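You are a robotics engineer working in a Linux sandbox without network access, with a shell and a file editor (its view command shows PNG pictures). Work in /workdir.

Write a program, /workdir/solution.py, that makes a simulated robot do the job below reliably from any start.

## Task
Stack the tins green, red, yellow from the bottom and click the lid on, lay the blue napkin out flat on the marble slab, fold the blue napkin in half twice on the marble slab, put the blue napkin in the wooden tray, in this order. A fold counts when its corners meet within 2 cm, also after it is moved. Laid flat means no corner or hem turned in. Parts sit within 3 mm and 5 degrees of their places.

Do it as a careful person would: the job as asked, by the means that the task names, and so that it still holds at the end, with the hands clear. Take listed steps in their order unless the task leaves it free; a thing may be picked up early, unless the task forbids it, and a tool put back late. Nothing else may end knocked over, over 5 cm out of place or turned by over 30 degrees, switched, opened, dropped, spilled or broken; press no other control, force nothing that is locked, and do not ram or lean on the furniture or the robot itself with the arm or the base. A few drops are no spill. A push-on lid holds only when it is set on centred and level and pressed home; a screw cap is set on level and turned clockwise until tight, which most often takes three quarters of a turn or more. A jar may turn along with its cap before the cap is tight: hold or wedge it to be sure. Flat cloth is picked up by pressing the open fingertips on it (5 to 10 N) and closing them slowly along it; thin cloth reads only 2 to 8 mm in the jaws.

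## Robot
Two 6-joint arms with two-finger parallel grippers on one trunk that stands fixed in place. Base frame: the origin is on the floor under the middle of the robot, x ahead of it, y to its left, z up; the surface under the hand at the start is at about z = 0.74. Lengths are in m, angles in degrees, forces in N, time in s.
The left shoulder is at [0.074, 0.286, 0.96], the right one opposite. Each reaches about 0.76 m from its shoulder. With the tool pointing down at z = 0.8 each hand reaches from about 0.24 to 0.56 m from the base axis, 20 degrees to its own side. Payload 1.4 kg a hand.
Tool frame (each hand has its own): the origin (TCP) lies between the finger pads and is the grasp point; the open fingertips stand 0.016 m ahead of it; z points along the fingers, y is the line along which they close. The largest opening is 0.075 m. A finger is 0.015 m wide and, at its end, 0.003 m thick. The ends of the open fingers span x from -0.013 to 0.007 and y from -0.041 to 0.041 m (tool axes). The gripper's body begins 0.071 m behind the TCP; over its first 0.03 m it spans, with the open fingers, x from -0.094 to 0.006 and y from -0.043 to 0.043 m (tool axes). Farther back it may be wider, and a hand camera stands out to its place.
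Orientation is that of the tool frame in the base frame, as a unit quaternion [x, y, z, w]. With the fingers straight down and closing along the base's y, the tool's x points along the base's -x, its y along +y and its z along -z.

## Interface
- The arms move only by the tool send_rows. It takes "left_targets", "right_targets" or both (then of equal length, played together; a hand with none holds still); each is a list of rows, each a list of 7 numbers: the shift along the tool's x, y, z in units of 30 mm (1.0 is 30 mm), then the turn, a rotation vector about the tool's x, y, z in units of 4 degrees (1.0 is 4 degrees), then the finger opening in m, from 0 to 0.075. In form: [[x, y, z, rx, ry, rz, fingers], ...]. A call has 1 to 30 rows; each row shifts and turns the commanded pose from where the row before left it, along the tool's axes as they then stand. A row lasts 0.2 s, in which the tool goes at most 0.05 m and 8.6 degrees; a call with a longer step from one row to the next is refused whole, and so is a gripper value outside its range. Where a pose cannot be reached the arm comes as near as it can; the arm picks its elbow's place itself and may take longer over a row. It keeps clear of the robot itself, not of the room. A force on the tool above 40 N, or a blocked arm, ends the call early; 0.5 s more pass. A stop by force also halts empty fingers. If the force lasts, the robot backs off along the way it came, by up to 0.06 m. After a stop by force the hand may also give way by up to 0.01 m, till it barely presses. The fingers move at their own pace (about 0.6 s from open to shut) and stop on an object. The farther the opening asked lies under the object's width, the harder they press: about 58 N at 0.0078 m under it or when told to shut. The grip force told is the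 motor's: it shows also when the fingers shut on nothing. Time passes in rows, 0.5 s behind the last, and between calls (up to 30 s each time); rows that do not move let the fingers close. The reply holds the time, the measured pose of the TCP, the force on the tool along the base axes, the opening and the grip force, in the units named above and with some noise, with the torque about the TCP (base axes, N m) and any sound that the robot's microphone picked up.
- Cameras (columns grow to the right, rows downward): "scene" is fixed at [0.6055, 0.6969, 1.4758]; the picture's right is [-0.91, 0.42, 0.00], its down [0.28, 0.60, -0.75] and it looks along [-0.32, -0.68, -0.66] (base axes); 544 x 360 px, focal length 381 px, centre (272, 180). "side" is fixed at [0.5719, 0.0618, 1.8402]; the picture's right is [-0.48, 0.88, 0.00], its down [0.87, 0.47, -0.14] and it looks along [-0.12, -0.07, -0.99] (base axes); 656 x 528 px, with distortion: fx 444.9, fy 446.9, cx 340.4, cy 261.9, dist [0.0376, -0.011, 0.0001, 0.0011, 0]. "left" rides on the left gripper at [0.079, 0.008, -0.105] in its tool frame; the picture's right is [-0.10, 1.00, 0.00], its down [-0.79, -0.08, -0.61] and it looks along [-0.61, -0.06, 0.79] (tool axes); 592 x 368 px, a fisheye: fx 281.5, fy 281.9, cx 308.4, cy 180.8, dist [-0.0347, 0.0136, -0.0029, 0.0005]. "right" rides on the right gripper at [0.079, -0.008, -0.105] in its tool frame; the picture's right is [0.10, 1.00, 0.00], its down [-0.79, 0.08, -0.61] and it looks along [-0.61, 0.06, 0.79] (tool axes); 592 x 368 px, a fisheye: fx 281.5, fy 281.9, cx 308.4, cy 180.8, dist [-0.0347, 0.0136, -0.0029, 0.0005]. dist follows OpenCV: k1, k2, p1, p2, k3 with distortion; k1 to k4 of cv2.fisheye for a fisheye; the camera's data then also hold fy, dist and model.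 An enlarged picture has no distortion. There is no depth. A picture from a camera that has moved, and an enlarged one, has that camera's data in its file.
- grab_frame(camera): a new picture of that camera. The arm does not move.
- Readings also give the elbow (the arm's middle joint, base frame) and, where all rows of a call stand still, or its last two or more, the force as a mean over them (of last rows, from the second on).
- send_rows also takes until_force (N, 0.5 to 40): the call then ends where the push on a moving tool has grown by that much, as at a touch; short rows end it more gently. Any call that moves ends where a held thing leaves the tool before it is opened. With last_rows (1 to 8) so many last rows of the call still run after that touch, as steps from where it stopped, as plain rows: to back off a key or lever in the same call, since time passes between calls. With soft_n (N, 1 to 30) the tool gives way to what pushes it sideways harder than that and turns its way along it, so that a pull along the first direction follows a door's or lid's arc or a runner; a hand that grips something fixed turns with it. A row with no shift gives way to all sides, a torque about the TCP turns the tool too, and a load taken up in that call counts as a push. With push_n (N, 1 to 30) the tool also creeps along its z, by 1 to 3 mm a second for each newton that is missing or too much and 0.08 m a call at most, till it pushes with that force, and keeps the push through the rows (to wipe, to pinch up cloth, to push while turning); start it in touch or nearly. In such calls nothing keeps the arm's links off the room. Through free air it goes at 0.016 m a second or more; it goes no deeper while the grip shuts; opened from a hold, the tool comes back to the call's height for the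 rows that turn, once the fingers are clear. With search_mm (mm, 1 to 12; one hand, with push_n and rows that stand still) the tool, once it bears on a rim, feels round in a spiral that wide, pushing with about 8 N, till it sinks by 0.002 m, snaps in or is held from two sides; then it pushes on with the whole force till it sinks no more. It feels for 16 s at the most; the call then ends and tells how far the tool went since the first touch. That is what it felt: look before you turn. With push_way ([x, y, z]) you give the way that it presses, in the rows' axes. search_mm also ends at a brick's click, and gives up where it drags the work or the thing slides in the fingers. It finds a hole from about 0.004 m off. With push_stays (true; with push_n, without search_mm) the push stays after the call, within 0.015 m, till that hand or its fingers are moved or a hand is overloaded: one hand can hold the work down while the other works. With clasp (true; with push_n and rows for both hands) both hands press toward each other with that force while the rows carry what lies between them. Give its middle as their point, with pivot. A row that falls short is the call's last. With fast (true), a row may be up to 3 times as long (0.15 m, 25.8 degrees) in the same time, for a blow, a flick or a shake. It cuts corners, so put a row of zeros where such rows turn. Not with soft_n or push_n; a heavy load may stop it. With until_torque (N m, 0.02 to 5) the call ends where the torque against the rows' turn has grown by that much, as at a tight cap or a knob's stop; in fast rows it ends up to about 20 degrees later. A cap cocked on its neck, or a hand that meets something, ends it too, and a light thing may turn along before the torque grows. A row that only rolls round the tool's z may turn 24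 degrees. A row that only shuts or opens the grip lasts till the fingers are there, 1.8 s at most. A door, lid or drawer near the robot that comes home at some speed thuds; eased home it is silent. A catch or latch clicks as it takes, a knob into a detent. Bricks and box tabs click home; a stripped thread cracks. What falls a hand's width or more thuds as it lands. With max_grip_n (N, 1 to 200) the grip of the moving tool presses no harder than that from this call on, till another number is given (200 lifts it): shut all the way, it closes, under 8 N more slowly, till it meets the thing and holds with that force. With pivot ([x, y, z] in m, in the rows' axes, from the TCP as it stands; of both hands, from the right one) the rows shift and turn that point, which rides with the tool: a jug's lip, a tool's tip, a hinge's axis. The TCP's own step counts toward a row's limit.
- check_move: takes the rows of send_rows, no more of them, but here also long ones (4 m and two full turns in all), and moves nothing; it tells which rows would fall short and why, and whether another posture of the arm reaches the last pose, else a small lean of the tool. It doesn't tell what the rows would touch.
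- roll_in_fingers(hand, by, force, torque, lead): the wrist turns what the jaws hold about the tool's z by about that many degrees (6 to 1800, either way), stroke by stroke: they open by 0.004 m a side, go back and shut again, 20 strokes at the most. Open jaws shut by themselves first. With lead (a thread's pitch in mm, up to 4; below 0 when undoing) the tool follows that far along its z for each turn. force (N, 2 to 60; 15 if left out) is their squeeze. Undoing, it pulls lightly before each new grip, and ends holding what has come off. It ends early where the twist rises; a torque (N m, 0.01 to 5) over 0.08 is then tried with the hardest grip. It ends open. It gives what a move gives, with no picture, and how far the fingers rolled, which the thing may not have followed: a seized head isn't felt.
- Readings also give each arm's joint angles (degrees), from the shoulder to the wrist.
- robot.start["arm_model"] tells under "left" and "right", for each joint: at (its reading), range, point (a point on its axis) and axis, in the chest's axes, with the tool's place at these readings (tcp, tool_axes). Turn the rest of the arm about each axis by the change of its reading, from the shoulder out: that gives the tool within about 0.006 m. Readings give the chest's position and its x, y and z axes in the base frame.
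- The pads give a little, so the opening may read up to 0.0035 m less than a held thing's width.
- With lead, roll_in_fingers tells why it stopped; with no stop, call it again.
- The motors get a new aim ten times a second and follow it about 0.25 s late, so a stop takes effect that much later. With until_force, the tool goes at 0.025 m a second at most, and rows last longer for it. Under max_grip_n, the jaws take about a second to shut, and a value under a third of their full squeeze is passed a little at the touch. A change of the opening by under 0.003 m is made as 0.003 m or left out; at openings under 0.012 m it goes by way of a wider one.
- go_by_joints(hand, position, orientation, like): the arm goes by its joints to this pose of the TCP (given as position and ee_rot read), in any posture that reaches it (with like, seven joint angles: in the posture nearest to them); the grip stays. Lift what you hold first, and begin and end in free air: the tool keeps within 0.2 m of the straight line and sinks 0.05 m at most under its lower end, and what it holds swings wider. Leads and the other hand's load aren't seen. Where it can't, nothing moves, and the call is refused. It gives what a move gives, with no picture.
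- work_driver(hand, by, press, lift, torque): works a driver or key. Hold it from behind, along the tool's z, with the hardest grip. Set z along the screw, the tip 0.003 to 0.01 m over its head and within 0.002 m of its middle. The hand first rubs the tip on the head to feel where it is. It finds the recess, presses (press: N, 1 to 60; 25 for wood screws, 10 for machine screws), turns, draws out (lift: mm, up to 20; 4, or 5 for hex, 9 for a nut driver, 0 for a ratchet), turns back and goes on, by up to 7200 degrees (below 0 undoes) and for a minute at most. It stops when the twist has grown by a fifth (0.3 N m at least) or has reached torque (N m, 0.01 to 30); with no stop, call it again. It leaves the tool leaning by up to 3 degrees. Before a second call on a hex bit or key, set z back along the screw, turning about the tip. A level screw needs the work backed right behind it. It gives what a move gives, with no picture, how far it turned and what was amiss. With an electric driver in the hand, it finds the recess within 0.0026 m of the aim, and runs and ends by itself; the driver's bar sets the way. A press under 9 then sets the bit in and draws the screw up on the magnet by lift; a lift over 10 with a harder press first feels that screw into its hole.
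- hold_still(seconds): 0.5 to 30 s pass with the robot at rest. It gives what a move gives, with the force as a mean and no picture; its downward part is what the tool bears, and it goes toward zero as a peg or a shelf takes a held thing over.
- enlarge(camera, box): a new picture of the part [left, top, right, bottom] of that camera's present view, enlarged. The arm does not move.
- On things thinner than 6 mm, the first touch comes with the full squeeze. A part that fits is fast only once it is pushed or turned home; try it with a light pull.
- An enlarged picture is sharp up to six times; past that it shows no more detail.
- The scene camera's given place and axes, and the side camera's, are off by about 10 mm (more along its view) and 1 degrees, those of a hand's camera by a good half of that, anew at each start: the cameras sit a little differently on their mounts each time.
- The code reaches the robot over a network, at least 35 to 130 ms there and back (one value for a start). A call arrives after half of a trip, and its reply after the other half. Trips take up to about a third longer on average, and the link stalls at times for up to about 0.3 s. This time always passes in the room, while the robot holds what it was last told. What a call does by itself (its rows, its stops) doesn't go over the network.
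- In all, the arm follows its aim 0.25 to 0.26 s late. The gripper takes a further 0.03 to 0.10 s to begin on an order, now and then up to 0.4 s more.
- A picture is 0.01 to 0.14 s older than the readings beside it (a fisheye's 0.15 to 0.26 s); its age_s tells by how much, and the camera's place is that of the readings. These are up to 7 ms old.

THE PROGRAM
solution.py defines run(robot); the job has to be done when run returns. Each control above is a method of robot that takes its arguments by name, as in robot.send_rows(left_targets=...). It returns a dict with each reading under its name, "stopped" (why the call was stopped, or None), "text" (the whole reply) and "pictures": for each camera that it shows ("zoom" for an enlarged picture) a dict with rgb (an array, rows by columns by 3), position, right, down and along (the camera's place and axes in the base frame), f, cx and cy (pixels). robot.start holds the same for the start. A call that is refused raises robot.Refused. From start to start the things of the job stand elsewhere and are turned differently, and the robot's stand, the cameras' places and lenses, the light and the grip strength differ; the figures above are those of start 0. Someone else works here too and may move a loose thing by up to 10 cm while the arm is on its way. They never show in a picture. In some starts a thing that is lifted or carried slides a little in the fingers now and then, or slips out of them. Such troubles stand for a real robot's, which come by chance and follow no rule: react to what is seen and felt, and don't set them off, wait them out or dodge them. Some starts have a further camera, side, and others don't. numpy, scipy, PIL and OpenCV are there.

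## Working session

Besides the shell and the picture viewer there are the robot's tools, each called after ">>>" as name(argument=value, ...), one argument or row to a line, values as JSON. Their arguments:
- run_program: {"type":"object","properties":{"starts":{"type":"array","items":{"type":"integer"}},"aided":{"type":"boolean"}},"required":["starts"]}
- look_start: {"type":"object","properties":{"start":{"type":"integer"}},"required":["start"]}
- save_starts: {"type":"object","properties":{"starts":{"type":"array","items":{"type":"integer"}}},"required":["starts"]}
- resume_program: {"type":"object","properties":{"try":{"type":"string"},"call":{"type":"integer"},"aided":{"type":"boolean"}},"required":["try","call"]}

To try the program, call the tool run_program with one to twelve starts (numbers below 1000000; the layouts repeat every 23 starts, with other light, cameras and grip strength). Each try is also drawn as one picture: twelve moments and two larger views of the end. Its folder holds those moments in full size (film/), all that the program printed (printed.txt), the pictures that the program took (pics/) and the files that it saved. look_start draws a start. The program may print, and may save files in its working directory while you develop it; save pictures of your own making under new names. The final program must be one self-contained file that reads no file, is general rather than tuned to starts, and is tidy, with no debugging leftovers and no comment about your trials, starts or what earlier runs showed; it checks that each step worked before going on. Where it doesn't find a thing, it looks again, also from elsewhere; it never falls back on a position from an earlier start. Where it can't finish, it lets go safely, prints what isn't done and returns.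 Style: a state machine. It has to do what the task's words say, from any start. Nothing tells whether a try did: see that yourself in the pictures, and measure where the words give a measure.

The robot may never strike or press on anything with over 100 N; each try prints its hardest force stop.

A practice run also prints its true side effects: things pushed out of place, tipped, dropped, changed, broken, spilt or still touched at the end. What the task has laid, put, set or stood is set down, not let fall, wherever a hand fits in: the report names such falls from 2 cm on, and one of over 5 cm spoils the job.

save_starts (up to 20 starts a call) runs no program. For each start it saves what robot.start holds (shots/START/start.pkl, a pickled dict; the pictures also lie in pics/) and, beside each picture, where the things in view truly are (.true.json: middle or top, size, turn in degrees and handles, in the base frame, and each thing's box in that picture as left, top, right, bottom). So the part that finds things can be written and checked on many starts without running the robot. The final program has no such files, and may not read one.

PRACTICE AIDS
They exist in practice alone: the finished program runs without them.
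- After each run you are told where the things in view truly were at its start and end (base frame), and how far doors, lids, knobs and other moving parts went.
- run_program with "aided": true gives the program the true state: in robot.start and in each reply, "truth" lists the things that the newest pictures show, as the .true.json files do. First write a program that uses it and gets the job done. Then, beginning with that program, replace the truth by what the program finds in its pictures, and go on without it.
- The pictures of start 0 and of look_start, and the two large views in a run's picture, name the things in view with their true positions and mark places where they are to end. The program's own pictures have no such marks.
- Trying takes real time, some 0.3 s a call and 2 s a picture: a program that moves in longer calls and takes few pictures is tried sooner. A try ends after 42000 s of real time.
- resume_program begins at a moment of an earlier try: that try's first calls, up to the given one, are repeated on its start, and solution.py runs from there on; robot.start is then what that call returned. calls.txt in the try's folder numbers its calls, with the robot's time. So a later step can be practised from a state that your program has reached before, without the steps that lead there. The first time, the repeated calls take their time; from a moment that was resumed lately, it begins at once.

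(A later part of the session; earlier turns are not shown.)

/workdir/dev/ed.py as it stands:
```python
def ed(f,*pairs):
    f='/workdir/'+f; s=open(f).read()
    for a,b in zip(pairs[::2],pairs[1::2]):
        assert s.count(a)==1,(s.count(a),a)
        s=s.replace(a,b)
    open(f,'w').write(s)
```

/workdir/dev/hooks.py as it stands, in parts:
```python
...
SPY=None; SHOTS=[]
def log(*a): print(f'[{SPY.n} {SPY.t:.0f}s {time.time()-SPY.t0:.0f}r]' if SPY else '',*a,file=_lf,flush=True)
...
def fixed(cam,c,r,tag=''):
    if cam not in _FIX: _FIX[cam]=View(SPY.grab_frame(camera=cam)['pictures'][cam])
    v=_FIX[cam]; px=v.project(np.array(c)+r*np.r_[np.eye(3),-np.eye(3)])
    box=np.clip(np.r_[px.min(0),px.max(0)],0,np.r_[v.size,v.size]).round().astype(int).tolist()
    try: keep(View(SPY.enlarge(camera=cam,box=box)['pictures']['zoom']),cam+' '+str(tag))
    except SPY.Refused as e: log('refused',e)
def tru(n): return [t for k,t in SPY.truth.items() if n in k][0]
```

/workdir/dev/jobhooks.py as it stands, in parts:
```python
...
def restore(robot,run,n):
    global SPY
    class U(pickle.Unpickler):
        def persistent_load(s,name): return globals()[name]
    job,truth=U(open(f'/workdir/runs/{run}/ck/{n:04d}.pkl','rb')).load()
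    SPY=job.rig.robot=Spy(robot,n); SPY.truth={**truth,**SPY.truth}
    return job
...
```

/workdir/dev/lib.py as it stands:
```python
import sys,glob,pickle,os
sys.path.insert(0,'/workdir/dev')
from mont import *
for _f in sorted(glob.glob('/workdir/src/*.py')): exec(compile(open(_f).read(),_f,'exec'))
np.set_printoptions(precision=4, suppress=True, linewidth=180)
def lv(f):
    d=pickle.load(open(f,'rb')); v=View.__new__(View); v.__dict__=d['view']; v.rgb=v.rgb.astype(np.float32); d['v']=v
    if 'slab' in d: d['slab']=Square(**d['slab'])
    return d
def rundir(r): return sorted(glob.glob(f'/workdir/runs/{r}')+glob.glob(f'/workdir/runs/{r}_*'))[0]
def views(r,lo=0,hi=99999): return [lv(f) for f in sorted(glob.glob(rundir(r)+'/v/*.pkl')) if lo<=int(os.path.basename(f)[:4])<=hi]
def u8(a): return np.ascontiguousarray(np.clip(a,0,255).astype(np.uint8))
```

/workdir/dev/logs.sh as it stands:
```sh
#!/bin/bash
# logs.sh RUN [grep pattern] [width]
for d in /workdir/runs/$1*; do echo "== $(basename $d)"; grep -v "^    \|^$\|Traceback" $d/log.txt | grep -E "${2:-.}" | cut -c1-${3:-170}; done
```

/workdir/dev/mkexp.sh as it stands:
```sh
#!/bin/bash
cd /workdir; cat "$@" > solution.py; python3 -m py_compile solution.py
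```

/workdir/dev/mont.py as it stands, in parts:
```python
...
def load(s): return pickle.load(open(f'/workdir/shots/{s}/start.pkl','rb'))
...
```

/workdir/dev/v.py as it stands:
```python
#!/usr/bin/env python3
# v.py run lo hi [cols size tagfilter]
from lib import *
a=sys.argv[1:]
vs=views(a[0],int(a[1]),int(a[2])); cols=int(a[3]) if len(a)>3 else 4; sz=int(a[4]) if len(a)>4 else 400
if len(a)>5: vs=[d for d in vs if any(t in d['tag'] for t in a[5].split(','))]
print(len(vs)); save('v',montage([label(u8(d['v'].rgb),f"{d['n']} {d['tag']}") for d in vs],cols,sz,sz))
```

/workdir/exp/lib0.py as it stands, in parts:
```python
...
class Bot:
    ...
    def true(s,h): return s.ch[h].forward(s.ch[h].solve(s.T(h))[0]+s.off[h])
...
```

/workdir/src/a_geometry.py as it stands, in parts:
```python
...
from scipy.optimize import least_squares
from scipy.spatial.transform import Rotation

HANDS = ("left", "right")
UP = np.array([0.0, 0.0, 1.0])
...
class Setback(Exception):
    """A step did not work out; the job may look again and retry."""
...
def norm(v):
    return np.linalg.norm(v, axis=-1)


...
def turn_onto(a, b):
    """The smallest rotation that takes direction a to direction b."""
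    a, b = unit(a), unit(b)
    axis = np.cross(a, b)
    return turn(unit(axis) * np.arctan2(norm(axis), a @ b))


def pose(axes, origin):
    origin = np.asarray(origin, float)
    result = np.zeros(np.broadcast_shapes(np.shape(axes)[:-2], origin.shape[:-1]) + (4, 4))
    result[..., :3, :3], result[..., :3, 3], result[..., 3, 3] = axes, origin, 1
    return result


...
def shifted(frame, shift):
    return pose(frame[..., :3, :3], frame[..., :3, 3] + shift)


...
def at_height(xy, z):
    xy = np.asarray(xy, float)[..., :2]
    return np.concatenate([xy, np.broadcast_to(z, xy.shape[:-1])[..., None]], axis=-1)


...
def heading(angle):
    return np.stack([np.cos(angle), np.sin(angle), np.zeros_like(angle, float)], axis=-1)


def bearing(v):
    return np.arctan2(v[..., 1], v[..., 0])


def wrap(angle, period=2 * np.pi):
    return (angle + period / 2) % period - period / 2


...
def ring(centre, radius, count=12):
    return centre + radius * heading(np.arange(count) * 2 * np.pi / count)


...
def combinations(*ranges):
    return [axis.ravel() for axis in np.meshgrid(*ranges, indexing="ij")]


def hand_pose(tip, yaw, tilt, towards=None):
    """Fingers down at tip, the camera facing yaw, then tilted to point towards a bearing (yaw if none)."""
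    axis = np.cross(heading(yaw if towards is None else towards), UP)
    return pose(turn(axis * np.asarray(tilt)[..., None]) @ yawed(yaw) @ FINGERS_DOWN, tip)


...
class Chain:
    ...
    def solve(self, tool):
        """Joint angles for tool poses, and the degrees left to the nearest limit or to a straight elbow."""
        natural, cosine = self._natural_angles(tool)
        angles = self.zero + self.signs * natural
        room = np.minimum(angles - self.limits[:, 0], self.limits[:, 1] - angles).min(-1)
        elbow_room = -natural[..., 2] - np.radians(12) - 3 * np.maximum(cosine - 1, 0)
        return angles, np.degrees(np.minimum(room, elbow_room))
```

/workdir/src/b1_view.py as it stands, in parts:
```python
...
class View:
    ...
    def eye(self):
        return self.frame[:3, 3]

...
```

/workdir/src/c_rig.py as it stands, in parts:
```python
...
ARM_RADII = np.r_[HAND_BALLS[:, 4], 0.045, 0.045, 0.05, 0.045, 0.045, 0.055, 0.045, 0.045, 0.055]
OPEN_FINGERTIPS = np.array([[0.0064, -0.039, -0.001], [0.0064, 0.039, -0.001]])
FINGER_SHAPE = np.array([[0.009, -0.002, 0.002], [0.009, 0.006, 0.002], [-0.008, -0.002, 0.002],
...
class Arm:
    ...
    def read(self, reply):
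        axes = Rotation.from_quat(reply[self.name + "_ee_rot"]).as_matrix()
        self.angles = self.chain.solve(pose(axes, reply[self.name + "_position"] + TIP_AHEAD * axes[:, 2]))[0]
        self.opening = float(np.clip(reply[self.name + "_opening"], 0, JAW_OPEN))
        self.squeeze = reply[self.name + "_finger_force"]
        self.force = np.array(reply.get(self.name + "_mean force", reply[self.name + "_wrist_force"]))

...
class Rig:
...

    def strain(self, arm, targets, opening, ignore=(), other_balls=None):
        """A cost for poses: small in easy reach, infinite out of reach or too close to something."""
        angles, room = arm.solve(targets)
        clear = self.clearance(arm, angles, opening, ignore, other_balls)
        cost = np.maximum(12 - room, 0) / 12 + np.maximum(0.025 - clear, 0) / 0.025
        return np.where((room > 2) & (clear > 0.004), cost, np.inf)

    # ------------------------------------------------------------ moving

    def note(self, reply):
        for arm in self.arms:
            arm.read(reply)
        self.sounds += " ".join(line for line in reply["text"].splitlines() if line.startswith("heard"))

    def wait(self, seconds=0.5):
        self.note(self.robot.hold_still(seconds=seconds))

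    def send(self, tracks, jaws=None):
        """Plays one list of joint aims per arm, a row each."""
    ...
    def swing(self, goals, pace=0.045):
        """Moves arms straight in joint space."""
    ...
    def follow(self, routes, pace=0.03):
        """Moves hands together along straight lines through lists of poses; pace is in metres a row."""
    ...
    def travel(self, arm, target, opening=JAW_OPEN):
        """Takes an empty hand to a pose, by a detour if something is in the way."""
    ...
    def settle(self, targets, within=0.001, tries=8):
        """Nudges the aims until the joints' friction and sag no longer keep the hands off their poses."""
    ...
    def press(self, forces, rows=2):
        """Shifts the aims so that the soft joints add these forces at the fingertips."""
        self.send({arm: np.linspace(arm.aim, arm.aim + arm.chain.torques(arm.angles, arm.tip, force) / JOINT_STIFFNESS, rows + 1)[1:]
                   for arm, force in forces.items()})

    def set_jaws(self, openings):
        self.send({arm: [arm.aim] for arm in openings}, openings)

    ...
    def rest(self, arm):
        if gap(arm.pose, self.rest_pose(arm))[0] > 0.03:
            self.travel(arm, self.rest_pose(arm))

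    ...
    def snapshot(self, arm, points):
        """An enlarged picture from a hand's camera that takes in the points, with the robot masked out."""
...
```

View /workdir/start0/pics/000_side.png

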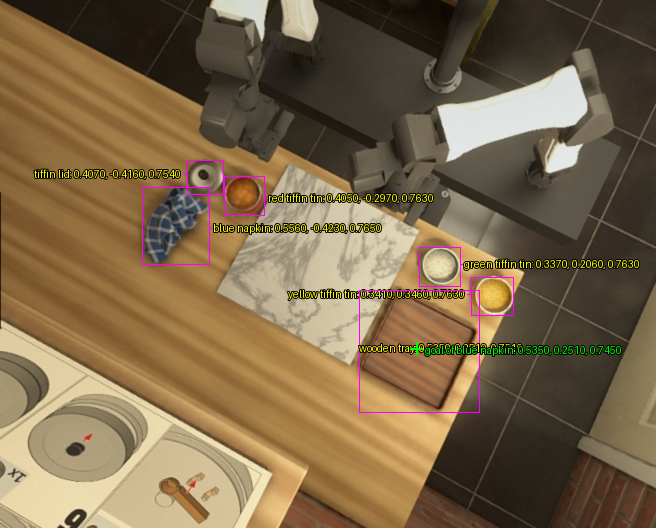

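```bash
cd /workdir && ls runs/008_start1 runs/008_start1/pics | head -70; cat dev/show.py dev/mont.py; cat exp/c3.py exp/c4.py | head -120; python3 - <<'E'
import json
print(json.dumps([t for t in json.load(open('/workdir/shots/1/pics/000_scene.true.json')) if 'napkin' in str(t.get('name')) or 'wooden' in str(t.get('name'))]) if True else '')
E
```

```text
runs/008_start1:
calls.txt
film
film.png
log.pkl
log.txt
pics
printed.txt
solution.py

runs/008_start1/pics:
037_scene.json
037_scene.png
038_side.json
038_side.png
039_left.json
039_left.png
040_right.json
040_right.png
047_zoom.json
047_zoom.png
051_zoom.json
051_zoom.png
052_zoom.json
052_zoom.png
055_zoom.json
055_zoom.png
056_zoom.json
056_zoom.png
057_zoom.json
057_zoom.png
061_zoom.json
061_zoom.png
062_zoom.json
062_zoom.png
#!/usr/bin/env python3
import sys; sys.path.insert(0,'/workdir/dev')
from mont import *
for f in ('exp/geom0.py','exp/view0.py'): exec(open('/workdir/'+f).read())
L=pickle.load(open(sys.argv[1]+'/log.pkl','rb')); cols=int(sys.argv[2]); w=int(sys.argv[3]); h=int(sys.argv[4])
idx=eval(sys.argv[5]) if len(sys.argv)>5 else range(len(L))
def im(l):
    v=View(l['pic']); a=v.rgb.copy()
    if l['cam'] in('side','scene'):
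      for t in l['truth'] or []:
        if t['name']=='blue napkin':
            for k,p in enumerate(v.project(np.array(t['own_corners']))):
                cv2.circle(a,tuple(p.round().astype(int)),4,(255,0,0),1); cv2.putText(a,str(k),tuple(p.round().astype(int)+5),0,0.5,(255,0,0),2)
    return a
save('a',montage([label(im(L[i]),f"{i} {L[i]['cam']} {L[i]['tag'] if L[i]['tag'] is not None else ''}") for i in idx],cols,w,h))
import pickle,cv2,numpy as np,sys
def load(s): return pickle.load(open(f'/workdir/shots/{s}/start.pkl','rb'))
def montage(ims,cols,w=None,h=None):
    w=w or max(i.shape[1] for i in ims); h=h or max(i.shape[0] for i in ims)
    rows=(len(ims)+cols-1)//cols
    M=np.zeros((rows*h,cols*w,3),np.uint8)
    for k,i in enumerate(ims):
        if i.ndim==2: i=np.dstack([i]*3)
        s=min(w/i.shape[1],h/i.shape[0])
        if s!=1: i=cv2.resize(i,(int(i.shape[1]*s),int(i.shape[0]*s)),interpolation=cv2.INTER_AREA if s<1 else cv2.INTER_CUBIC)
        M[k//cols*h:k//cols*h+i.shape[0],k%cols*w:k%cols*w+i.shape[1]]=i
    return M
def save(n,im): cv2.imwrite(f'/workdir/view/{n}.png',im[...,::-1] if im.ndim==3 else im)
def label(im,t):
    im=np.ascontiguousarray(im).copy(); cv2.putText(im,str(t),(4,18),0,0.6,(0,0,0),3); cv2.putText(im,str(t),(4,18),0,0.6,(0,255,255),1); return im
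if __name__=='__main__':
    save('scenes',montage([label(load(s)['pictures']['scene']['rgb'],s) for s in range(20)],4,480,318))
    print([s for s in range(40) if 'side' not in load(s)['pictures']])
    save('sides',montage([label(load(s)['pictures']['side']['rgb'],s) for s in range(22) if 'side' in load(s)['pictures']][:16],4,480,386))
def run(robot):
    b=Bot(robot); b.setup(); slab=np.array([0.41,-0.01,0.75]); h='right'
    try:
        b.goj({'left':b.mk('left',[0.28,0.3,1.02],10)})
        b.path({h:[[0.44,0.16,1.17]]}); b.nap()
        b.path({h:[[0.44,0.14,1.10],[0.44,0.04,1.06],[0.44,-0.30,0.78]]},0.025); b.nap('laid')
        b.ball('side',slab,0.25); b.pic('left',[100,0,500,250]); c=b.nap()
        p=c[1]+0.02*unit(c[3]-c[1]); p[2]=0.75
        b.pinch('left',p,20,np.radians(70))
        b.path({'left':[[0.47,0.10,0.85],[0.5,0.16,1.0]],'right':[[0.47,-0.22,0.85],[0.5,-0.19,1.0]]}); b.nap('stretched')
        b.r=robot.hold_still(seconds=1); b.nap(); b.st('left'); b.st('right')
        b.ball('scene',[0.5,0,0.9],0.22)
        b.path({'left':[[0.52,0.16,0.95],[0.44,0.16,0.91],[0.28,0.16,0.77]],'right':[[0.52,-0.19,0.95],[0.44,-0.19,0.91],[0.28,-0.19,0.77]]},0.02); b.nap('triangle')
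        b.ball('side',slab,0.22); b.ball('scene',slab,0.22)
        b.grip(HANDS,0.04); b.go({h:shifted(b.true(h),0.08*UP) for h in HANDS})
        b.goj({h:b.mk(h,[0.25,sg*0.33,1.0],10) for h,sg in zip(HANDS,(1,-1))}); b.nap()
        b.ball('side',slab,0.22); b.ball('scene',slab,0.22)
    finally: b.dump()
def run(robot):
    b=Bot(robot); b.setup(); slab=np.array([0.41,-0.01,0.75]); h='right'
    try:
        c=b.nap()
        p=c[0]+[0.012,-0.012,0]; p[2]=0.75
        b.pinch('left',p,20,b.radial('left',p),w=0.028); b.pic('left',[200,80,420,260])
        b.path({'left':[[0.42,0.02,0.85],[0.56,0.115,1.08]],'right':[[0.44,-0.22,0.85],[0.56,-0.135,1.08]]}); b.nap('stretched')
        b.r=robot.hold_still(seconds=1); b.nap(); b.st('left'); b.st('right')
        b.ball('scene',[0.5,0,0.9],0.22); b.pic('left',[100,0,500,250])
        b.path({'left':[[0.60,0.115,1.02],[0.56,0.115,0.99],[0.28,0.115,0.765]],'right':[[0.60,-0.135,1.02],[0.56,-0.135,0.99],[0.28,-0.135,0.765]]},0.02,lo=10); b.nap('laid')
        b.ball('scene',slab,0.22); b.pic('left',[200,80,420,260]); b.pic('right',[200,80,420,260])
        b.grip(HANDS,0.03); b.go({h:shifted(b.true(h),0.08*UP) for h in HANDS})
        b.goj({h:b.mk(h,[0.25,sg*0.33,1.0],10) for h,sg in zip(HANDS,(1,-1))}); b.nap()
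        b.ball('side',slab,0.22); b.ball('scene',slab,0.22)
    finally: b.dump()Traceback (most recent call last):
  File "<stdin>", line 2, in <module>
AttributeError: 'str' object has no attribute 'get'
```

```bash
cd /workdir && python3 dev/show.py runs/008_start1 4 400 400 && cp view/a.png view/a8.png && python3 dev/show.py runs/007_start1 4 400 400 && python3 - <<'E'
import json
d=json.load(open('/workdir/shots/1/pics/000_scene.true.json'))
print(type(d), list(d)[:10])
for t in d.get('things',d.get('truth',[])):
    if 'napkin' in t['name'] or 'tray' in t['name']: print(t)
E
```

```text
<class 'dict'> ['time_s', 'things']
{'name': 'blue napkin', 'centre': [0.548, -0.281, 0.763], 'corners': [[0.466, -0.255, 0.762], [0.613, -0.341, 0.743], [0.638, -0.294, 0.761], [0.465, -0.202, 0.749]], 'top_z': 0.799, 'own_corners': [[0.548, -0.266, 0.741], [0.613, -0.341, 0.743], [0.574, -0.261, 0.79], [0.461, -0.209, 0.741]], 'lies_open': 0.17, 'box': [96, 145, 168, 174]}
{'name': 'lunch tray', 'top': [0.501, 0.319, 0.745], 'size': [0.205, 0.205], 'yaw': -91.0}
{'name': 'wooden tray', 'centre': [0.501, 0.319, 0.751], 'size': [0.215, 0.215, 0.022], 'yaw': -91.0, 'tilt': 0, 'foot_top_z': [0.74, 0.762], 'box': [173, 248, 323, 360]}
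```

View /workdir/view/a8.png

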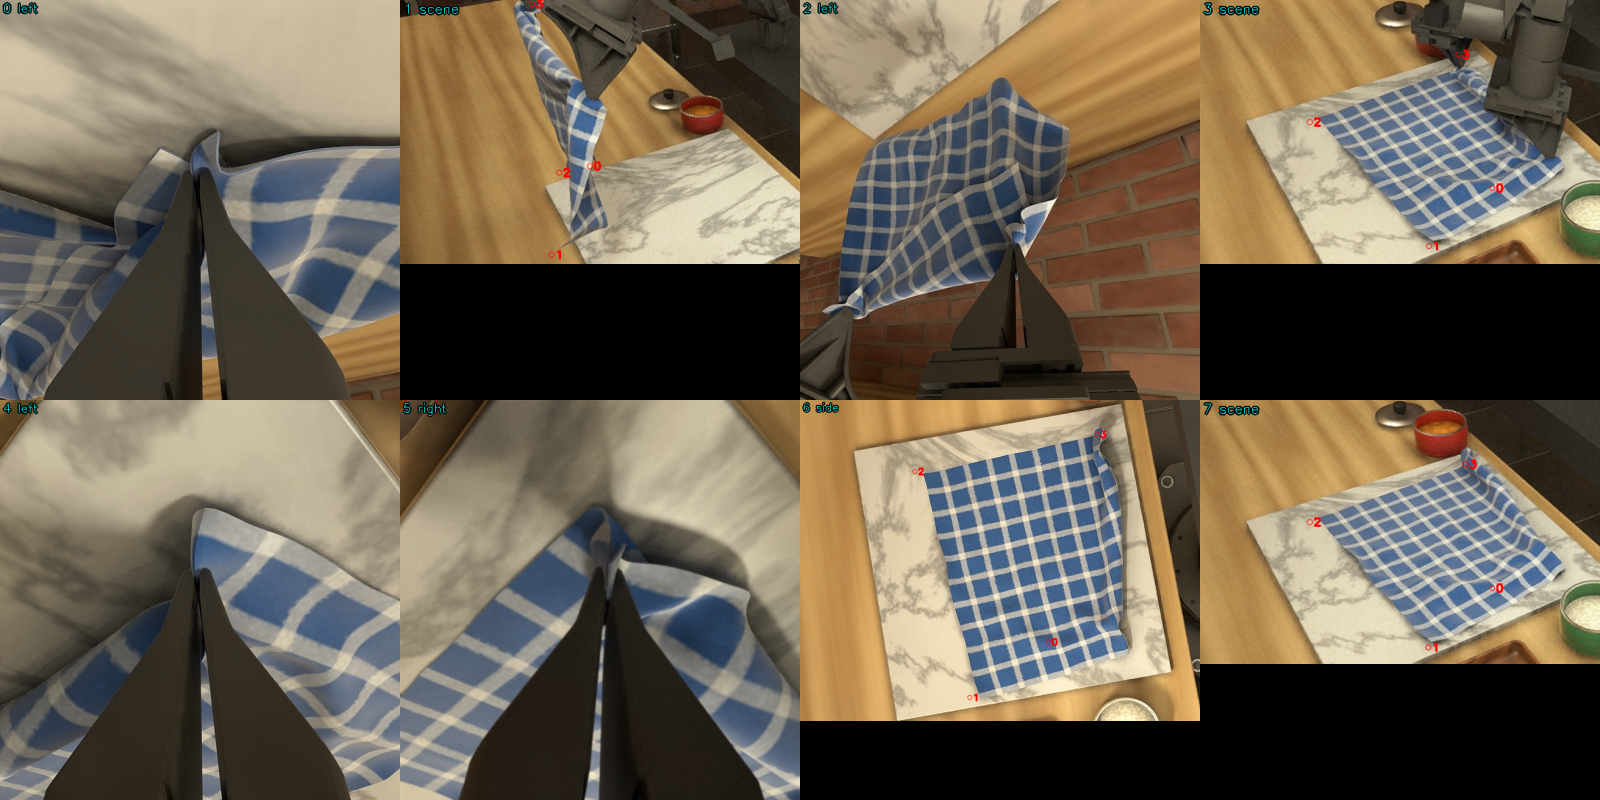

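```bash
cd /workdir && ls runs/015_start1/ck | head -3; cat > src/e_cloth.py <<'E'


# ---------------------------------------------------------------- handling cloth

NAPKIN_SIDE = 0.32


class ClothHands:
    """Pinching cloth up, carrying it and letting it go, with one hand or both."""

    def __init__(self, rig):
        self.rig = rig

    def plan_pinch(self, arm, point, closing, keenness=1.0, other_balls=None):
        """The hand pose for a pinch at a point, closing as nearly along a bearing as it can, and its cost."""
        rolls, tilts = np.radians(combinations(np.arange(-115, 116, 5), np.arange(-40, 46, 5)))
        yaws = arm.outward(point) + rolls
        lowest_edge = np.clip(0.05 * tilts, -0.008, 0.006)[:, None] * [1, 0, 0]
        poses = hand_pose(point, yaws, tilts) @ pose(np.eye(3), -lowest_edge)
        costs = (sum(self.rig.strain(arm, shifted(poses, lift * UP), 0.03, other_balls=other_balls) for lift in (0, 0.04))
                 + keenness * wrap(yaws + np.pi / 2 - closing, np.pi) ** 2 + tilts ** 2 + 0.02 * rolls ** 2)
        return poses[costs.argmin()], costs.min()

    def pinch(self, poses, width=0.03, force=6.0):
        """Presses the open fingertips on the cloth and draws them together."""
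        rig = self.rig
        for arm, target in poses.items():
            rig.travel(arm, shifted(target, 0.05 * UP), width)
        over = {arm: shifted(target, 0.006 * UP) for arm, target in poses.items()}
        rig.follow({arm: [target] for arm, target in over.items()}, 0.015)
        rig.settle(over, 0.0015, 3)
        relaxed = {arm: arm.aim for arm in poses}
        rig.press({arm: -(force + 1.5) * UP for arm in poses}, 3)
        openings = np.r_[np.arange(width, 0.005, -0.004), 0, 0]
        rig.send({arm: [arm.aim] * len(openings) for arm in poses}, dict.fromkeys(poses, openings))
        rig.swing(relaxed, 0.01)

    def holding_pose(self, arm, tip, yaw, lean=np.zeros(3)):
        """A hand pose for cloth that hangs from it; the fingers lean as wished, if reach allows."""
        rolls, outward, sideways = np.radians(combinations(np.arange(-45, 46, 15), np.arange(-40, 91, 10), np.arange(-45, 46, 15)))
        leans = outward[:, None] * heading(arm.outward(tip)) + sideways[:, None] * heading(arm.outward(tip) + np.pi / 2)
        poses = hand_pose(tip, yaw + rolls, norm(leans), bearing(leans))
        costs = 2 * self.rig.strain(arm, poses, 0.01, other_balls=np.zeros((len(ARM_RADII), 3))) + norm(leans - lean) ** 2 + 2 * rolls ** 2
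        if np.isinf(costs.min()):
            raise Setback(f"the {arm.name} hand cannot take the napkin there")
        return poses[costs.argmin()]

    @staticmethod
    def yaw_of(hand):
        return bearing(-(turn_onto(hand[:3, 2], -UP) @ hand[:3, 0]))

    def release(self, arms, width=0.03):
        rig = self.rig
        rig.set_jaws(dict.fromkeys(arms, width))
        rig.follow({arm: [shifted(arm.pose, 0.05 * UP)] for arm in arms}, 0.015)
E
cat > dev/clothhooks.py <<'E'
def quick(robot,run,n,base=0):
    job=restore(robot,run,n); SPY.n=base
    for a in job.rig.arms: a.read(robot.start); a.aim=a.angles; a.jaw=a.opening if a.opening>0.008 else 0.0
    return job
def nap(tag=''):
    t=tru('blue napkin'); c=np.array(t['own_corners']); log('NAP',tag,(c*1e3).round().astype(int).tolist(),'open',t['lies_open'],'top',t['top_z'],'jaws',[round(SPY.last[h+'_opening']*1e3,1) for h in HANDS if h+'_opening' in SPY.last]); return c
def desc(p): return f"yaw {np.degrees(ClothHands.yaw_of(p)):.0f} z {p[:3,2].round(2)}"
def close_up(rig,arm,r=0.06): rig.snapshot(arm,ring(arm.tip,r))
def script(f,*ck):
    global run
    def run(robot):
        job=quick(robot,*ck)
        try: f(job,job.rig,ClothHands(job.rig))
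        except Exception: log(traceback.format_exc())
        log('END')
E
cat > exp/d1.py <<'E'
def f(job,rig,H):
    L,R=rig.arms; X,Y,Z=rig.slab.centre; log(rig.slab, np.degrees(L.chain.limits).round().tolist())
    fixed('side',rig.slab.centre,0.2); c=nap()
    P={}
    for a,k,s in ((L,1,1),(R,2,-1)):
        P[a],cost=H.plan_pinch(a,at_height(c[k]+[-0.012,-0.018*s,0],Z),0.0,3); log(a.name,desc(P[a]),cost)
    H.pinch(P,0.036); nap('pinched')
    for a in rig.arms: close_up(rig,a)
    yw={a:H.yaw_of(a.pose) for a in rig.arms}
    def way(pts,pace=0.025,lean=np.zeros(3),half=0.14):
        r={a:[H.holding_pose(a,np.array([x,Y+s*half,Z+z]),yw[a],lean) for x,z in pts] for a,s in ((L,1),(R,-1))}
        log([desc(p) for p in r[L]]); rig.follow(r,pace)
    way([(X+0.05,0.08),(X,0.2),(X+0.05,0.36),(X+0.2,0.36)]); rig.wait(1); nap('hung')
    fixed('scene',[X+0.2,Y,0.92],0.22)
    way([(X+0.2,0.31),(X+0.14,0.27),(X,0.14),(X-0.14,0.012),(X-0.15,0.006)],0.02); nap('laid')
    for a in rig.arms: close_up(rig,a)
    H.release(rig.arms); nap('released')
    for a in rig.arms: close_up(rig,a,0.09)
    for a in rig.arms: rig.rest(a)
    fixed('side',rig.slab.centre,0.2); fixed('scene',rig.slab.centre,0.2); nap()
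script(f,'015_start1',409,64)
E
tail -22 runs/008_start1/calls.txt | cut -c1-100
cat > dev/x.sh <<'E'
#!/bin/bash
cd /workdir; dev/mkexp.sh src/*.py dev/hooks.py dev/jobhooks.py dev/clothhooks.py "$@"
E
chmod +x dev/x.sh; dev/x.sh exp/d1.py
```

```text
0071.pkl
0091.pkl
0144.pkl
29 36.2 s grab_frame
30 36.3 s grab_frame
31 36.4 s grab_frame
32 36.5 s grab_frame
33 39.6 s send_rows
34 41.0 s send_rows
35 42.9 s send_rows
36 50.0 s send_rows
37 50.1 s enlarge
38 53.8 s send_rows
39 55.4 s hold_still
40 55.5 s enlarge
41 55.5 s enlarge
42 61.2 s send_rows
43 61.3 s enlarge
44 61.4 s enlarge
45 61.5 s enlarge
46 62.5 s send_rows
47 63.7 s send_rows
48 65.7 s send_rows
49 65.8 s enlarge
50 65.9 s enlarge
```

>>> resume_program(
  try="008_start1",
  call=50,
  aided=true,
)

```text
start 1: the program ran to its end; ended at 104 s after 20 calls; force stops 0; side effects: lunch napkin is still touched; picture: runs/016_start1/film.png
truly, at the start (base frame, m): green tiffin tin middle [0.3, 0.24, 0.763], turned -172.0 degrees; red tiffin tin middle [0.258, -0.249, 0.763], turned -91.0 degrees; yellow tiffin tin middle [0.304, 0.374, 0.763], turned -49.0 degrees; tiffin lid middle [0.275, -0.375, 0.754], turned -51.0 degrees; blue napkin middle [0.548, -0.281, 0.763], its own corners [[0.548, -0.266, 0.741], [0.613, -0.341, 0.743], [0.574, -0.261, 0.79], [0.461, -0.209, 0.741]], 17% lying open; marble slab top [0.41, -0.01, 0.75], turned -90.0 degrees; lunch tray top [0.501, 0.319, 0.745], turned -91.0 degrees; wooden tray middle [0.501, 0.319, 0.751], turned -91.0 degrees
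truly, at the end (base frame, m): green tiffin tin middle [0.3, 0.24, 0.763], turned -172.0 degrees; red tiffin tin middle [0.258, -0.249, 0.763], turned -91.0 degrees; yellow tiffin tin middle [0.304, 0.374, 0.763], turned -49.0 degrees; tiffin lid middle [0.275, -0.375, 0.754], turned -51.0 degrees; blue napkin middle [0.424, -0.003, 0.76], its own corners [[0.567, 0.157, 0.754], [0.3, 0.123, 0.817], [0.314, -0.164, 0.8], [0.581, -0.154, 0.751]], 86% lying open; marble slab top [0.41, -0.01, 0.75], turned -90.0 degrees; lunch tray top [0.501, 0.319, 0.745], turned -91.0 degrees; wooden tray middle [0.501, 0.319, 0.751], turned -91.0 degrees
```

```bash
cd /workdir && dev/logs.sh 016 . 260; python3 dev/v.py 016 0 999 5 320
```

```text
== 016_start1
06:06:45
[64 66s 0r] Square(centre=array([ 0.4097, -0.0082,  0.7496]), yaw=np.float64(0.006309936368579798), side=0.37) [[-148.0, 173.0], [-88.0, 118.0], [2.0, 175.0], [-88.0, 88.0], [2.0, 178.0], [-118.0, 118.0]]
[66 66s 1r] NAP  [[365, 111, 751], [480, 166, 760], [506, -147, 751], [253, -156, 754]] open 0.71 top 0.787 jaws []
[66 66s 1r] left yaw -90 z [ 0.  0. -1.] 0.030023708829726554
[66 66s 1r] right yaw 92 z [ 0.  0. -1.] 0.0319221230061159
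[75 88s 55r] NAP pinched [[379, 113, 751], [464, 147, 782], [488, -145, 751], [248, -146, 753]] open 0.69 top 0.786 jaws [1.9, 1.9]
[79 91s 63r] ['yaw -90 z [ 0.  0. -1.]', 'yaw -90 z [ 0.16 -0.08 -0.98]', 'yaw -105 z [ 0.46 -0.19 -0.87]', 'yaw -90 z [ 0.73 -0.22 -0.64]']
[81 98s 85r] NAP hung [[609, 143, 829], [585, 133, 1130], [610, -164, 1114], [624, -162, 831]] open 0.11 top 1.13 jaws [1.7, 1.9]
[83 98s 86r] ['yaw -90 z [ 0.61 -0.19 -0.77]', 'yaw -90 z [ 0.47 -0.16 -0.87]', 'yaw -90 z [ 0.  0. -1.]', 'yaw -90 z [ 0.03  0.31 -0.95]', 'yaw -90 z [-0.1   0.41 -0.91]']
[84 104s 105r]   REPLY send_rows None ['right hand out of reach, approached as far as the arm can: row 25 (row 25: the arm would meet the other arm; short by 0.016 m and 0.0 degrees)'] [47.4, 31.0, 0.0, 110.1, 47.4, 98.9, -45.9] [37.6, 19.6, 0.0, 120.9, 37.6, 
  File "solution.py", line 1409, in run
  File "solution.py", line 1426, in f
  File "solution.py", line 1423, in way
  File "solution.py", line 726, in follow
  File "solution.py", line 701, in send
<run_path>.Setback: the arm was stopped: out of reach
[84 104s 105r] END
4
```

View /workdir/view/v.png

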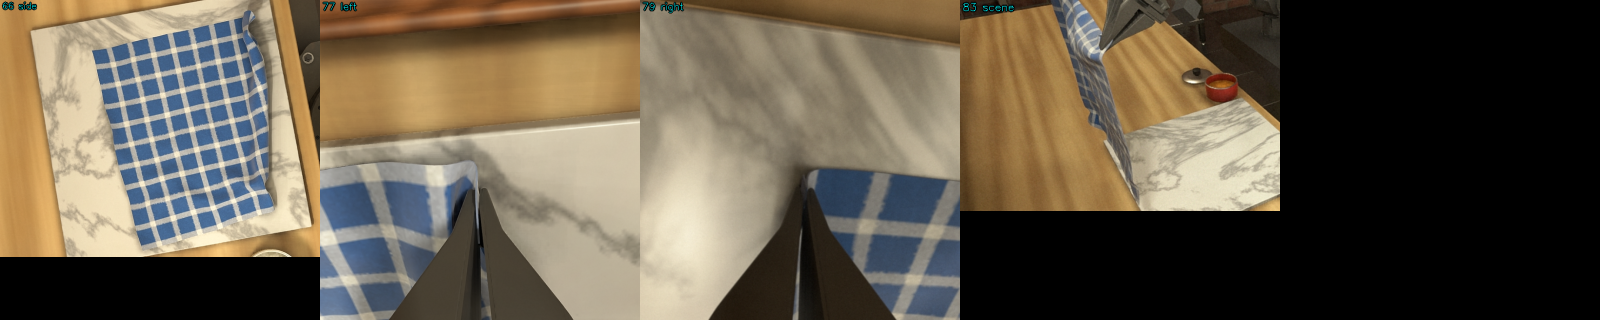

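```bash
cd /workdir && python3 - <<'E'
import sys; sys.path.insert(0,'dev')
from ed import ed
ed('src/a_geometry.py','from scipy.spatial.transform','from scipy.spatial.distance import cdist\nfrom scipy.spatial.transform')
ed('src/c_rig.py','''    # ------------------------------------------------------------ moving
''','''    @staticmethod
    def cheapest_route(arm, options, costs, start):
        """Picks one pose from each row of options so that costs and joint travel are least; returns poses and cost."""
        totals, previous, choices = np.zeros(1), arm.solve(start)[0][None], []
        for angles, cost in zip(arm.solve(options)[0], costs):
            ways = totals + 10 * cdist(angles, previous, "sqeuclidean")
            totals, previous = ways.min(1) + cost, angles
            choices.append(ways.argmin(1))
        picks = [totals.argmin()]
        for choice in choices[:0:-1]:
            picks.insert(0, choice[picks[0]])
        return options[np.arange(len(options)), picks], totals.min()

    # ------------------------------------------------------------ moving
''','''OPEN_FINGERTIPS =''','''NO_ARM = np.zeros((len(ARM_RADII), 3))
OPEN_FINGERTIPS =''')
s=open('src/e_cloth.py').read()
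a=s.index('    def holding_pose'); b=s.index('    @staticmethod\n    def yaw_of')
s=s[:a]+'''    def plan_carry(self, arm, start, tips, turn_by, lean, other_balls):
        """Hand poses that take pinched cloth through points; the hand ends turned and leaning as wished, if it can."""
        rolls, outward, sideways = np.radians(combinations(np.arange(-45, 46, 15), np.arange(-40, 91, 10), np.arange(-45, 46, 15)))
        bearings, shares = arm.outward(tips)[:, None], np.linspace(0, 1, len(tips) + 1)[1:, None]
        leans = outward[:, None] * heading(bearings) + sideways[:, None] * heading(bearings + np.pi / 2)
        yaws = self.yaw_of(start) + turn_by * shares + rolls
        options = hand_pose(tips[:, None], yaws, norm(leans), bearing(leans))
        costs = (2 * self.rig.strain(arm, options, 0.02, other_balls=other_balls)
                 + (0.3 + 4 * shares ** 8) * (norm(leans - lean) ** 2 + 2 * rolls ** 2))
        return self.rig.cheapest_route(arm, options, costs, start)

    def carry(self, ways, turn_by=0.0, lean=np.zeros(3), pace=0.025):
        """Moves the pinched cloth through a list of points for each hand."""
        rig = self.rig
        ways = {arm: np.array([arm.tip, *way]) for arm, way in ways.items()}
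        counts = np.ceil(np.max([norm(np.diff(way, axis=0)) for way in ways.values()], axis=0) / 0.05).astype(int)
        tips = {arm: np.concatenate([np.linspace(a, b, n + 1)[1:] for a, b, n in zip(way, way[1:], counts)]) for arm, way in ways.items()}
        for order in itertools.permutations(ways):
            routes, balls = {}, NO_ARM if len(ways) > 1 else None
            for arm in order:
                routes[arm], cost = self.plan_carry(arm, arm.pose, tips[arm], turn_by, lean, balls)
                balls = arm.balls(arm.solve(routes[arm])[0])[:, None]
                if np.isinf(cost):
                    break
            else:
                return rig.follow(routes, pace)
        raise Setback("no free way for the napkin")

'''+s[b:]
open('src/e_cloth.py','w').write(s)
E
cat > exp/d1.py <<'E'
def f(job,rig,H):
    L,R=rig.arms; X,Y,Z=rig.slab.centre
    def way(pts,pace=0.025,lean=np.zeros(3),half=0.14,Y=Y):
        H.carry({a:[[x,Y+s*half,Z+z] for x,z in pts] for a,s in ((L,1),(R,-1))},0,lean,pace); log([desc(a.pose) for a in rig.arms],L.tip,R.tip)
    def done():
        for a in rig.arms: close_up(rig,a)
        H.release(rig.arms); nap('released')
        for a in rig.arms: rig.rest(a)
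        fixed('side',rig.slab.centre,0.2); fixed('scene',rig.slab.centre,0.2); return nap()
    way([(X+0.2,0.31),(X+0.14,0.27),(X,0.14),(X-0.13,0.012),(X-0.14,0.006)],0.02); nap('laid')
    c=done()
script(f,'015_start1',409,69)
E
dev/x.sh exp/d1.py
```

```text
(no output)
```

>>> resume_program(
  try="016_start1",
  call=69,
  aided=true,
)

```text
start 1: the program ran to its end; ended at 121 s after 15 calls; force stops 0; side effects: none; picture: runs/017_start1/film.png
truly, at the start (base frame, m): green tiffin tin middle [0.3, 0.24, 0.763], turned -172.0 degrees; red tiffin tin middle [0.258, -0.249, 0.763], turned -91.0 degrees; yellow tiffin tin middle [0.304, 0.374, 0.763], turned -49.0 degrees; tiffin lid middle [0.275, -0.375, 0.754], turned -51.0 degrees; blue napkin middle [0.548, -0.281, 0.763], its own corners [[0.548, -0.266, 0.741], [0.613, -0.341, 0.743], [0.574, -0.261, 0.79], [0.461, -0.209, 0.741]], 17% lying open; marble slab top [0.41, -0.01, 0.75], turned -90.0 degrees; lunch tray top [0.501, 0.319, 0.745], turned -91.0 degrees; wooden tray middle [0.501, 0.319, 0.751], turned -91.0 degrees
truly, at the end (base frame, m): green tiffin tin middle [0.3, 0.24, 0.763], turned -172.0 degrees; red tiffin tin middle [0.258, -0.249, 0.763], turned -91.0 degrees; yellow tiffin tin middle [0.304, 0.374, 0.763], turned -49.0 degrees; tiffin lid middle [0.275, -0.375, 0.754], turned -51.0 degrees; blue napkin middle [0.408, -0.006, 0.751], its own corners [[0.558, 0.15, 0.754], [0.251, 0.142, 0.751], [0.267, -0.161, 0.765], [0.563, -0.162, 0.751]], 96% lying open; marble slab top [0.41, -0.01, 0.75], turned -90.0 degrees; lunch tray top [0.501, 0.319, 0.745], turned -91.0 degrees; wooden tray middle [0.501, 0.319, 0.751], turned -91.0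 degrees
```

```bash
cd /workdir && dev/logs.sh 017 . 260; python3 dev/v.py 017 0 999 4 400
```

```text
== 017_start1
06:10:20
[71 106s 27r] ['yaw -91 z [-0.09  0.42 -0.9 ]', 'yaw 91 z [ 0.01  0.31 -0.95]'] [0.2824 0.1289 0.7606] [ 0.279  -0.1491  0.7542]
[71 106s 27r] NAP laid [[558, 150, 754], [286, 115, 784], [278, -165, 753], [564, -162, 751]] open 0.9 top 0.784 jaws [1.9, 1.9]
[77 111s 44r] NAP released [[558, 150, 754], [251, 142, 751], [267, -161, 765], [563, -162, 751]] open 0.96 top 0.765 jaws [29.8, 29.8]
[84 120s 50r] NAP  [[558, 150, 754], [251, 142, 751], [267, -161, 765], [563, -162, 751]] open 0.96 top 0.765 jaws []
[84 120s 50r] END
4
```

View /workdir/view/v.png

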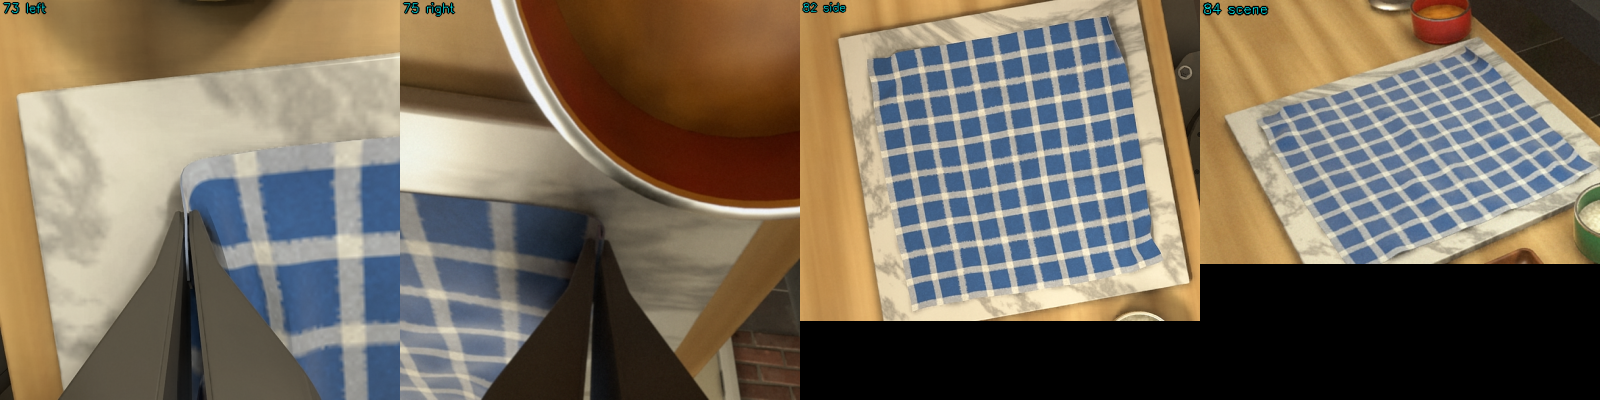

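```bash
cd /workdir && python3 - <<'E'
import sys; sys.path.insert(0,'dev')
from ed import ed
ed('src/e_cloth.py','NAPKIN_SIDE = 0.32','NAPKIN_SIDE = 0.31',
'''    def release(self, arms, width=0.03):
        rig = self.rig
        rig.set_jaws(dict.fromkeys(arms, width))
        rig.follow({arm: [shifted(arm.pose, 0.05 * UP)] for arm in arms}, 0.015)
''','''    def release(self, sweeps):
        """Opens the jaws and strokes the pinched part flat as the hands leave."""
        rig = self.rig
        rig.set_jaws(dict.fromkeys(sweeps, 0.025))
        rig.follow({arm: [shifted(arm.pose, sweep), shifted(arm.pose, sweep + 0.05 * UP)] for arm, sweep in sweeps.items()}, 0.01)
''')
E
cat > exp/d1.py <<'E'
def f(job,rig,H):
    L,R=rig.arms; X,Y,Z=rig.slab.centre; ex,ey=np.eye(3)[:2]
    rig.posts['r0']=(np.array([0.258,-0.249,0.79]),0.045)
    def done(sw):
        for a in sw: close_up(rig,a)
        H.release(sw); nap('released')
        for a in rig.arms: rig.rest(a)
        fixed('side',rig.slab.centre,0.2); fixed('scene',rig.slab.centre,0.2); return nap()
    rig.wait(); fixed('side',rig.slab.centre,0.2); c=at_height(nap(),Z); P={}
    for a,k,s in ((L,1,1),(R,2,-1)):
        P[a],cost=H.plan_pinch(a,c[k]+[0.009,-0.014*s,0],0.0,3); log(a.name,desc(P[a]),cost)
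    H.pinch(P,0.03); nap('pinched')
    for a in rig.arms: close_up(rig,a)
    W={}
    for a,k,s in ((L,0,1),(R,3,-1)):
        g=c[k]+[-0.024,-0.014*s,0.006]; t=np.array([0.12,0.3,0.5,0.7,0.88,1])[:,None]
        W[a]=a.tip+t*(g-a.tip)+0.10*np.sin(np.pi*t)*UP
    H.carry(W,0,0.3*ex,0.02); nap('carried'); log([desc(a.pose) for a in rig.arms],L.tip,R.tip)
    rig.settle({a:pose(a.pose[:3,:3],W[a][-1]) for a in W},0.002,3); nap('settled'); log(L.tip,R.tip)
    c=at_height(done({a:0.025*ex for a in W}),Z)
    mid=(c[2]+c[3])/2-0.075*ex; goal=(c[0]+c[1])/2-0.075*ex
    P,cost=H.plan_pinch(R,mid+0.011*ey,np.pi/2,3); log(desc(P),cost)
    H.pinch({R:P},0.04); nap('pinched'); close_up(rig,R,0.1)
    g=goal+[0,-0.03,0.01]; w=R.tip+t*(g-R.tip)+0.10*np.sin(np.pi*t)*UP
    H.carry({R:w[:4]},0,0*ey,0.02); fixed('scene',rig.slab.centre,0.2)
    H.carry({R:w[4:]},0,0.3*ey,0.02); nap('carried');fixed('scene',rig.slab.centre,0.2)
    rig.settle({R:pose(R.pose[:3,:3],g)},0.002,3)
    done({R:0.03*ey})
script(f,'015_start1',409,84)
E
dev/x.sh exp/d1.py
```

```text
(no output)
```

>>> resume_program(
  try="017_start1",
  call=84,
  aided=true,
)

```text
start 1: the program ran to its end; ended at 132 s after 6 calls; force stops 0; side effects: none; picture: runs/018_start1/film.png
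truly, at the start (base frame, m): green tiffin tin middle [0.3, 0.24, 0.763], turned -172.0 degrees; red tiffin tin middle [0.258, -0.249, 0.763], turned -91.0 degrees; yellow tiffin tin middle [0.304, 0.374, 0.763], turned -49.0 degrees; tiffin lid middle [0.275, -0.375, 0.754], turned -51.0 degrees; blue napkin middle [0.548, -0.281, 0.763], its own corners [[0.548, -0.266, 0.741], [0.613, -0.341, 0.743], [0.574, -0.261, 0.79], [0.461, -0.209, 0.741]], 17% lying open; marble slab top [0.41, -0.01, 0.75], turned -90.0 degrees; lunch tray top [0.501, 0.319, 0.745], turned -91.0 degrees; wooden tray middle [0.501, 0.319, 0.751], turned -91.0 degrees
truly, at the end (base frame, m): green tiffin tin middle [0.3, 0.24, 0.763], turned -172.0 degrees; red tiffin tin middle [0.258, -0.249, 0.763], turned -91.0 degrees; yellow tiffin tin middle [0.304, 0.374, 0.763], turned -49.0 degrees; tiffin lid middle [0.275, -0.375, 0.754], turned -51.0 degrees; blue napkin middle [0.408, -0.006, 0.751], its own corners [[0.558, 0.15, 0.754], [0.251, 0.142, 0.751], [0.267, -0.161, 0.765], [0.563, -0.162, 0.751]], 96% lying open; marble slab top [0.41, -0.01, 0.75], turned -90.0 degrees; lunch tray top [0.501, 0.319, 0.745], turned -91.0 degrees; wooden tray middle [0.501, 0.319, 0.751], turned -91.0 degrees
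```

```bash
cd /workdir && dev/logs.sh 018 . 260; python3 dev/v.py 018 88 999 4 400
```

```text
== 018_start1
06:12:39
[87 122s 2r] NAP  [[558, 150, 754], [251, 142, 751], [267, -161, 765], [563, -162, 751]] open 0.96 top 0.765 jaws []
[87 122s 2r] left yaw -91 z [ 0.01  0.42 -0.91] 0.2060588466566938
[87 122s 2r] right yaw 90 z [ 0.  0. -1.] 0.018517863965630346
[90 131s 7r]   REPLY send_rows None ['right hand out of reach, approached as far as the arm can: row 16 (row 16: the arm would meet the other arm; short by 0.009 m and 3.0 degrees)'] [54.6, 34.7, 0.0, 105.4, 59.6, 102.1, -36.8] [35.7, 12.7, 0.0, 125.0, 39.0, 9
  File "solution.py", line 1443, in run
  File "solution.py", line 1457, in f
  File "solution.py", line 1256, in pinch
  File "solution.py", line 760, in travel
  File "solution.py", line 726, in swing
  File "solution.py", line 716, in send
<run_path>.Setback: the arm was stopped: out of reach
[90 131s 7r] END
0Traceback (most recent call last):
  File "/workdir/dev/v.py", line 7, in <module>
    print(len(vs)); save('v',montage([label(u8(d['v'].rgb),f"{d['n']} {d['tag']}") for d in vs],cols,sz,sz))
                    ~~~~^^^^^^^^^^^^^^^^^^^^^^^^^^^^^^^^^^^^^^^^^^^^^^^^^^^^^^^^^^^^^^^^^^^^^^^^^^^^^^^^^^^^
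  File "/workdir/dev/mont.py", line 13, in save
    def save(n,im): cv2.imwrite(f'/workdir/view/{n}.png',im[...,::-1] if im.ndim==3 else im)
                    ~~~~~~~~~~~^^^^^^^^^^^^^^^^^^^^^^^^^^^^^^^^^^^^^^^^^^^^^^^^^^^^^^^^^^^^^
cv2.error: OpenCV(4.12.0) /io/opencv/modules/imgcodecs/src/loadsave.cpp:1146: error: (-215:Assertion failed) !_img.empty() in function 'imwrite'
```

View /workdir/view/v.png

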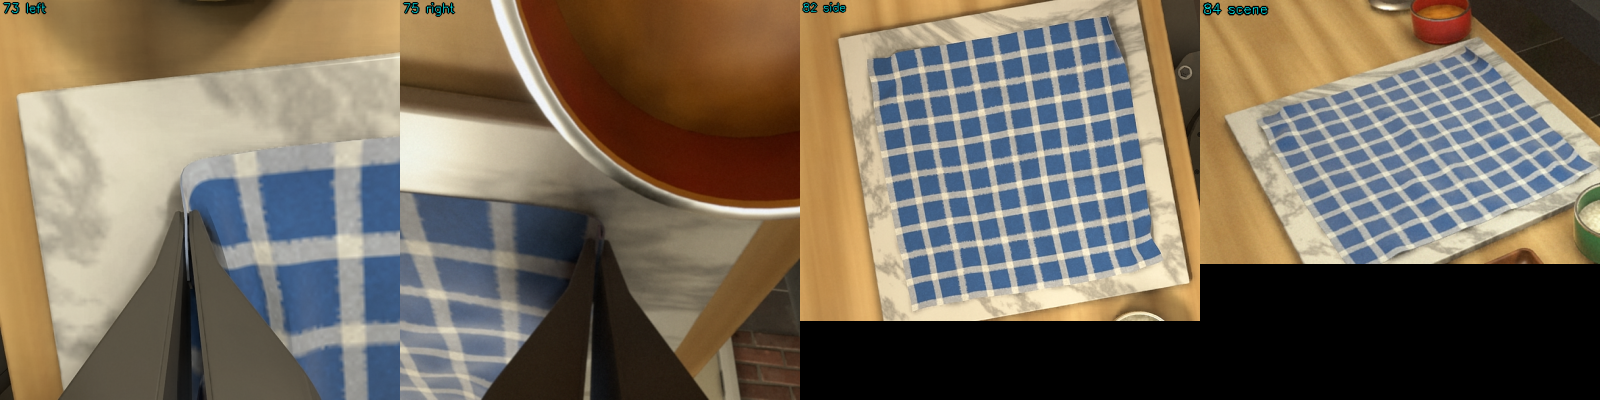

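```bash
cd /workdir && grep -h REPLY runs/01[68]*/log.txt | sed 's/.*degrees).\]//' ; cat >> dev/lib.py <<'E'
def ck(run,n=None):
    class U(pickle.Unpickler):
        def persistent_load(s,name): return globals()[name]
    fs=sorted(glob.glob(rundir(run)+'/ck/*.pkl'))
    return U(open(fs[-1] if n is None else f'{rundir(run)}/ck/{n:04d}.pkl','rb')).load()
E
cat > /tmp/a.py <<'E'
import sys; sys.path.insert(0,'/workdir/dev')
from lib import *
import re
job,_=ck('015_start1'); L,R=job.rig.arms
for r in ('016','018'):
    l=[l for l in open(rundir(r)+'/log.txt') if 'REPLY' in l][0]
    a,b=[np.radians(eval(x))[[0,1,3,4,5,6]] for x in re.findall(r'\[[-\d., ]+\]',l)[-2:]]
    d=cdist(L.balls(a,0.03),R.balls(b,0.03))-ARM_RADII[:,None]-ARM_RADII
    print(r,[(np.unravel_index(i,d.shape),d.flat[i].round(3)) for i in np.argsort(d.ravel())[:3]])
E
python3 /tmp/a.py | sed 's/np.int64//g;s/np.float64//g'
```

```text
 [47.4, 31.0, 0.0, 110.1, 47.4, 98.9, -45.9] [37.6, 19.6, 0.0, 120.9, 37.6, 89.9, -49.0]
 [54.6, 34.7, 0.0, 105.4, 59.6, 102.1, -36.8] [35.7, 12.7, 0.0, 125.0, 39.0, 90.5, -38.4]
016 [(((10), (10)), (-0.005)), (((10), (9)), (0.022)), (((10), (11)), (0.028))]
018 [(((10), (9)), (0.001)), (((10), (7)), (0.008)), (((10), (10)), (0.017))]
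```

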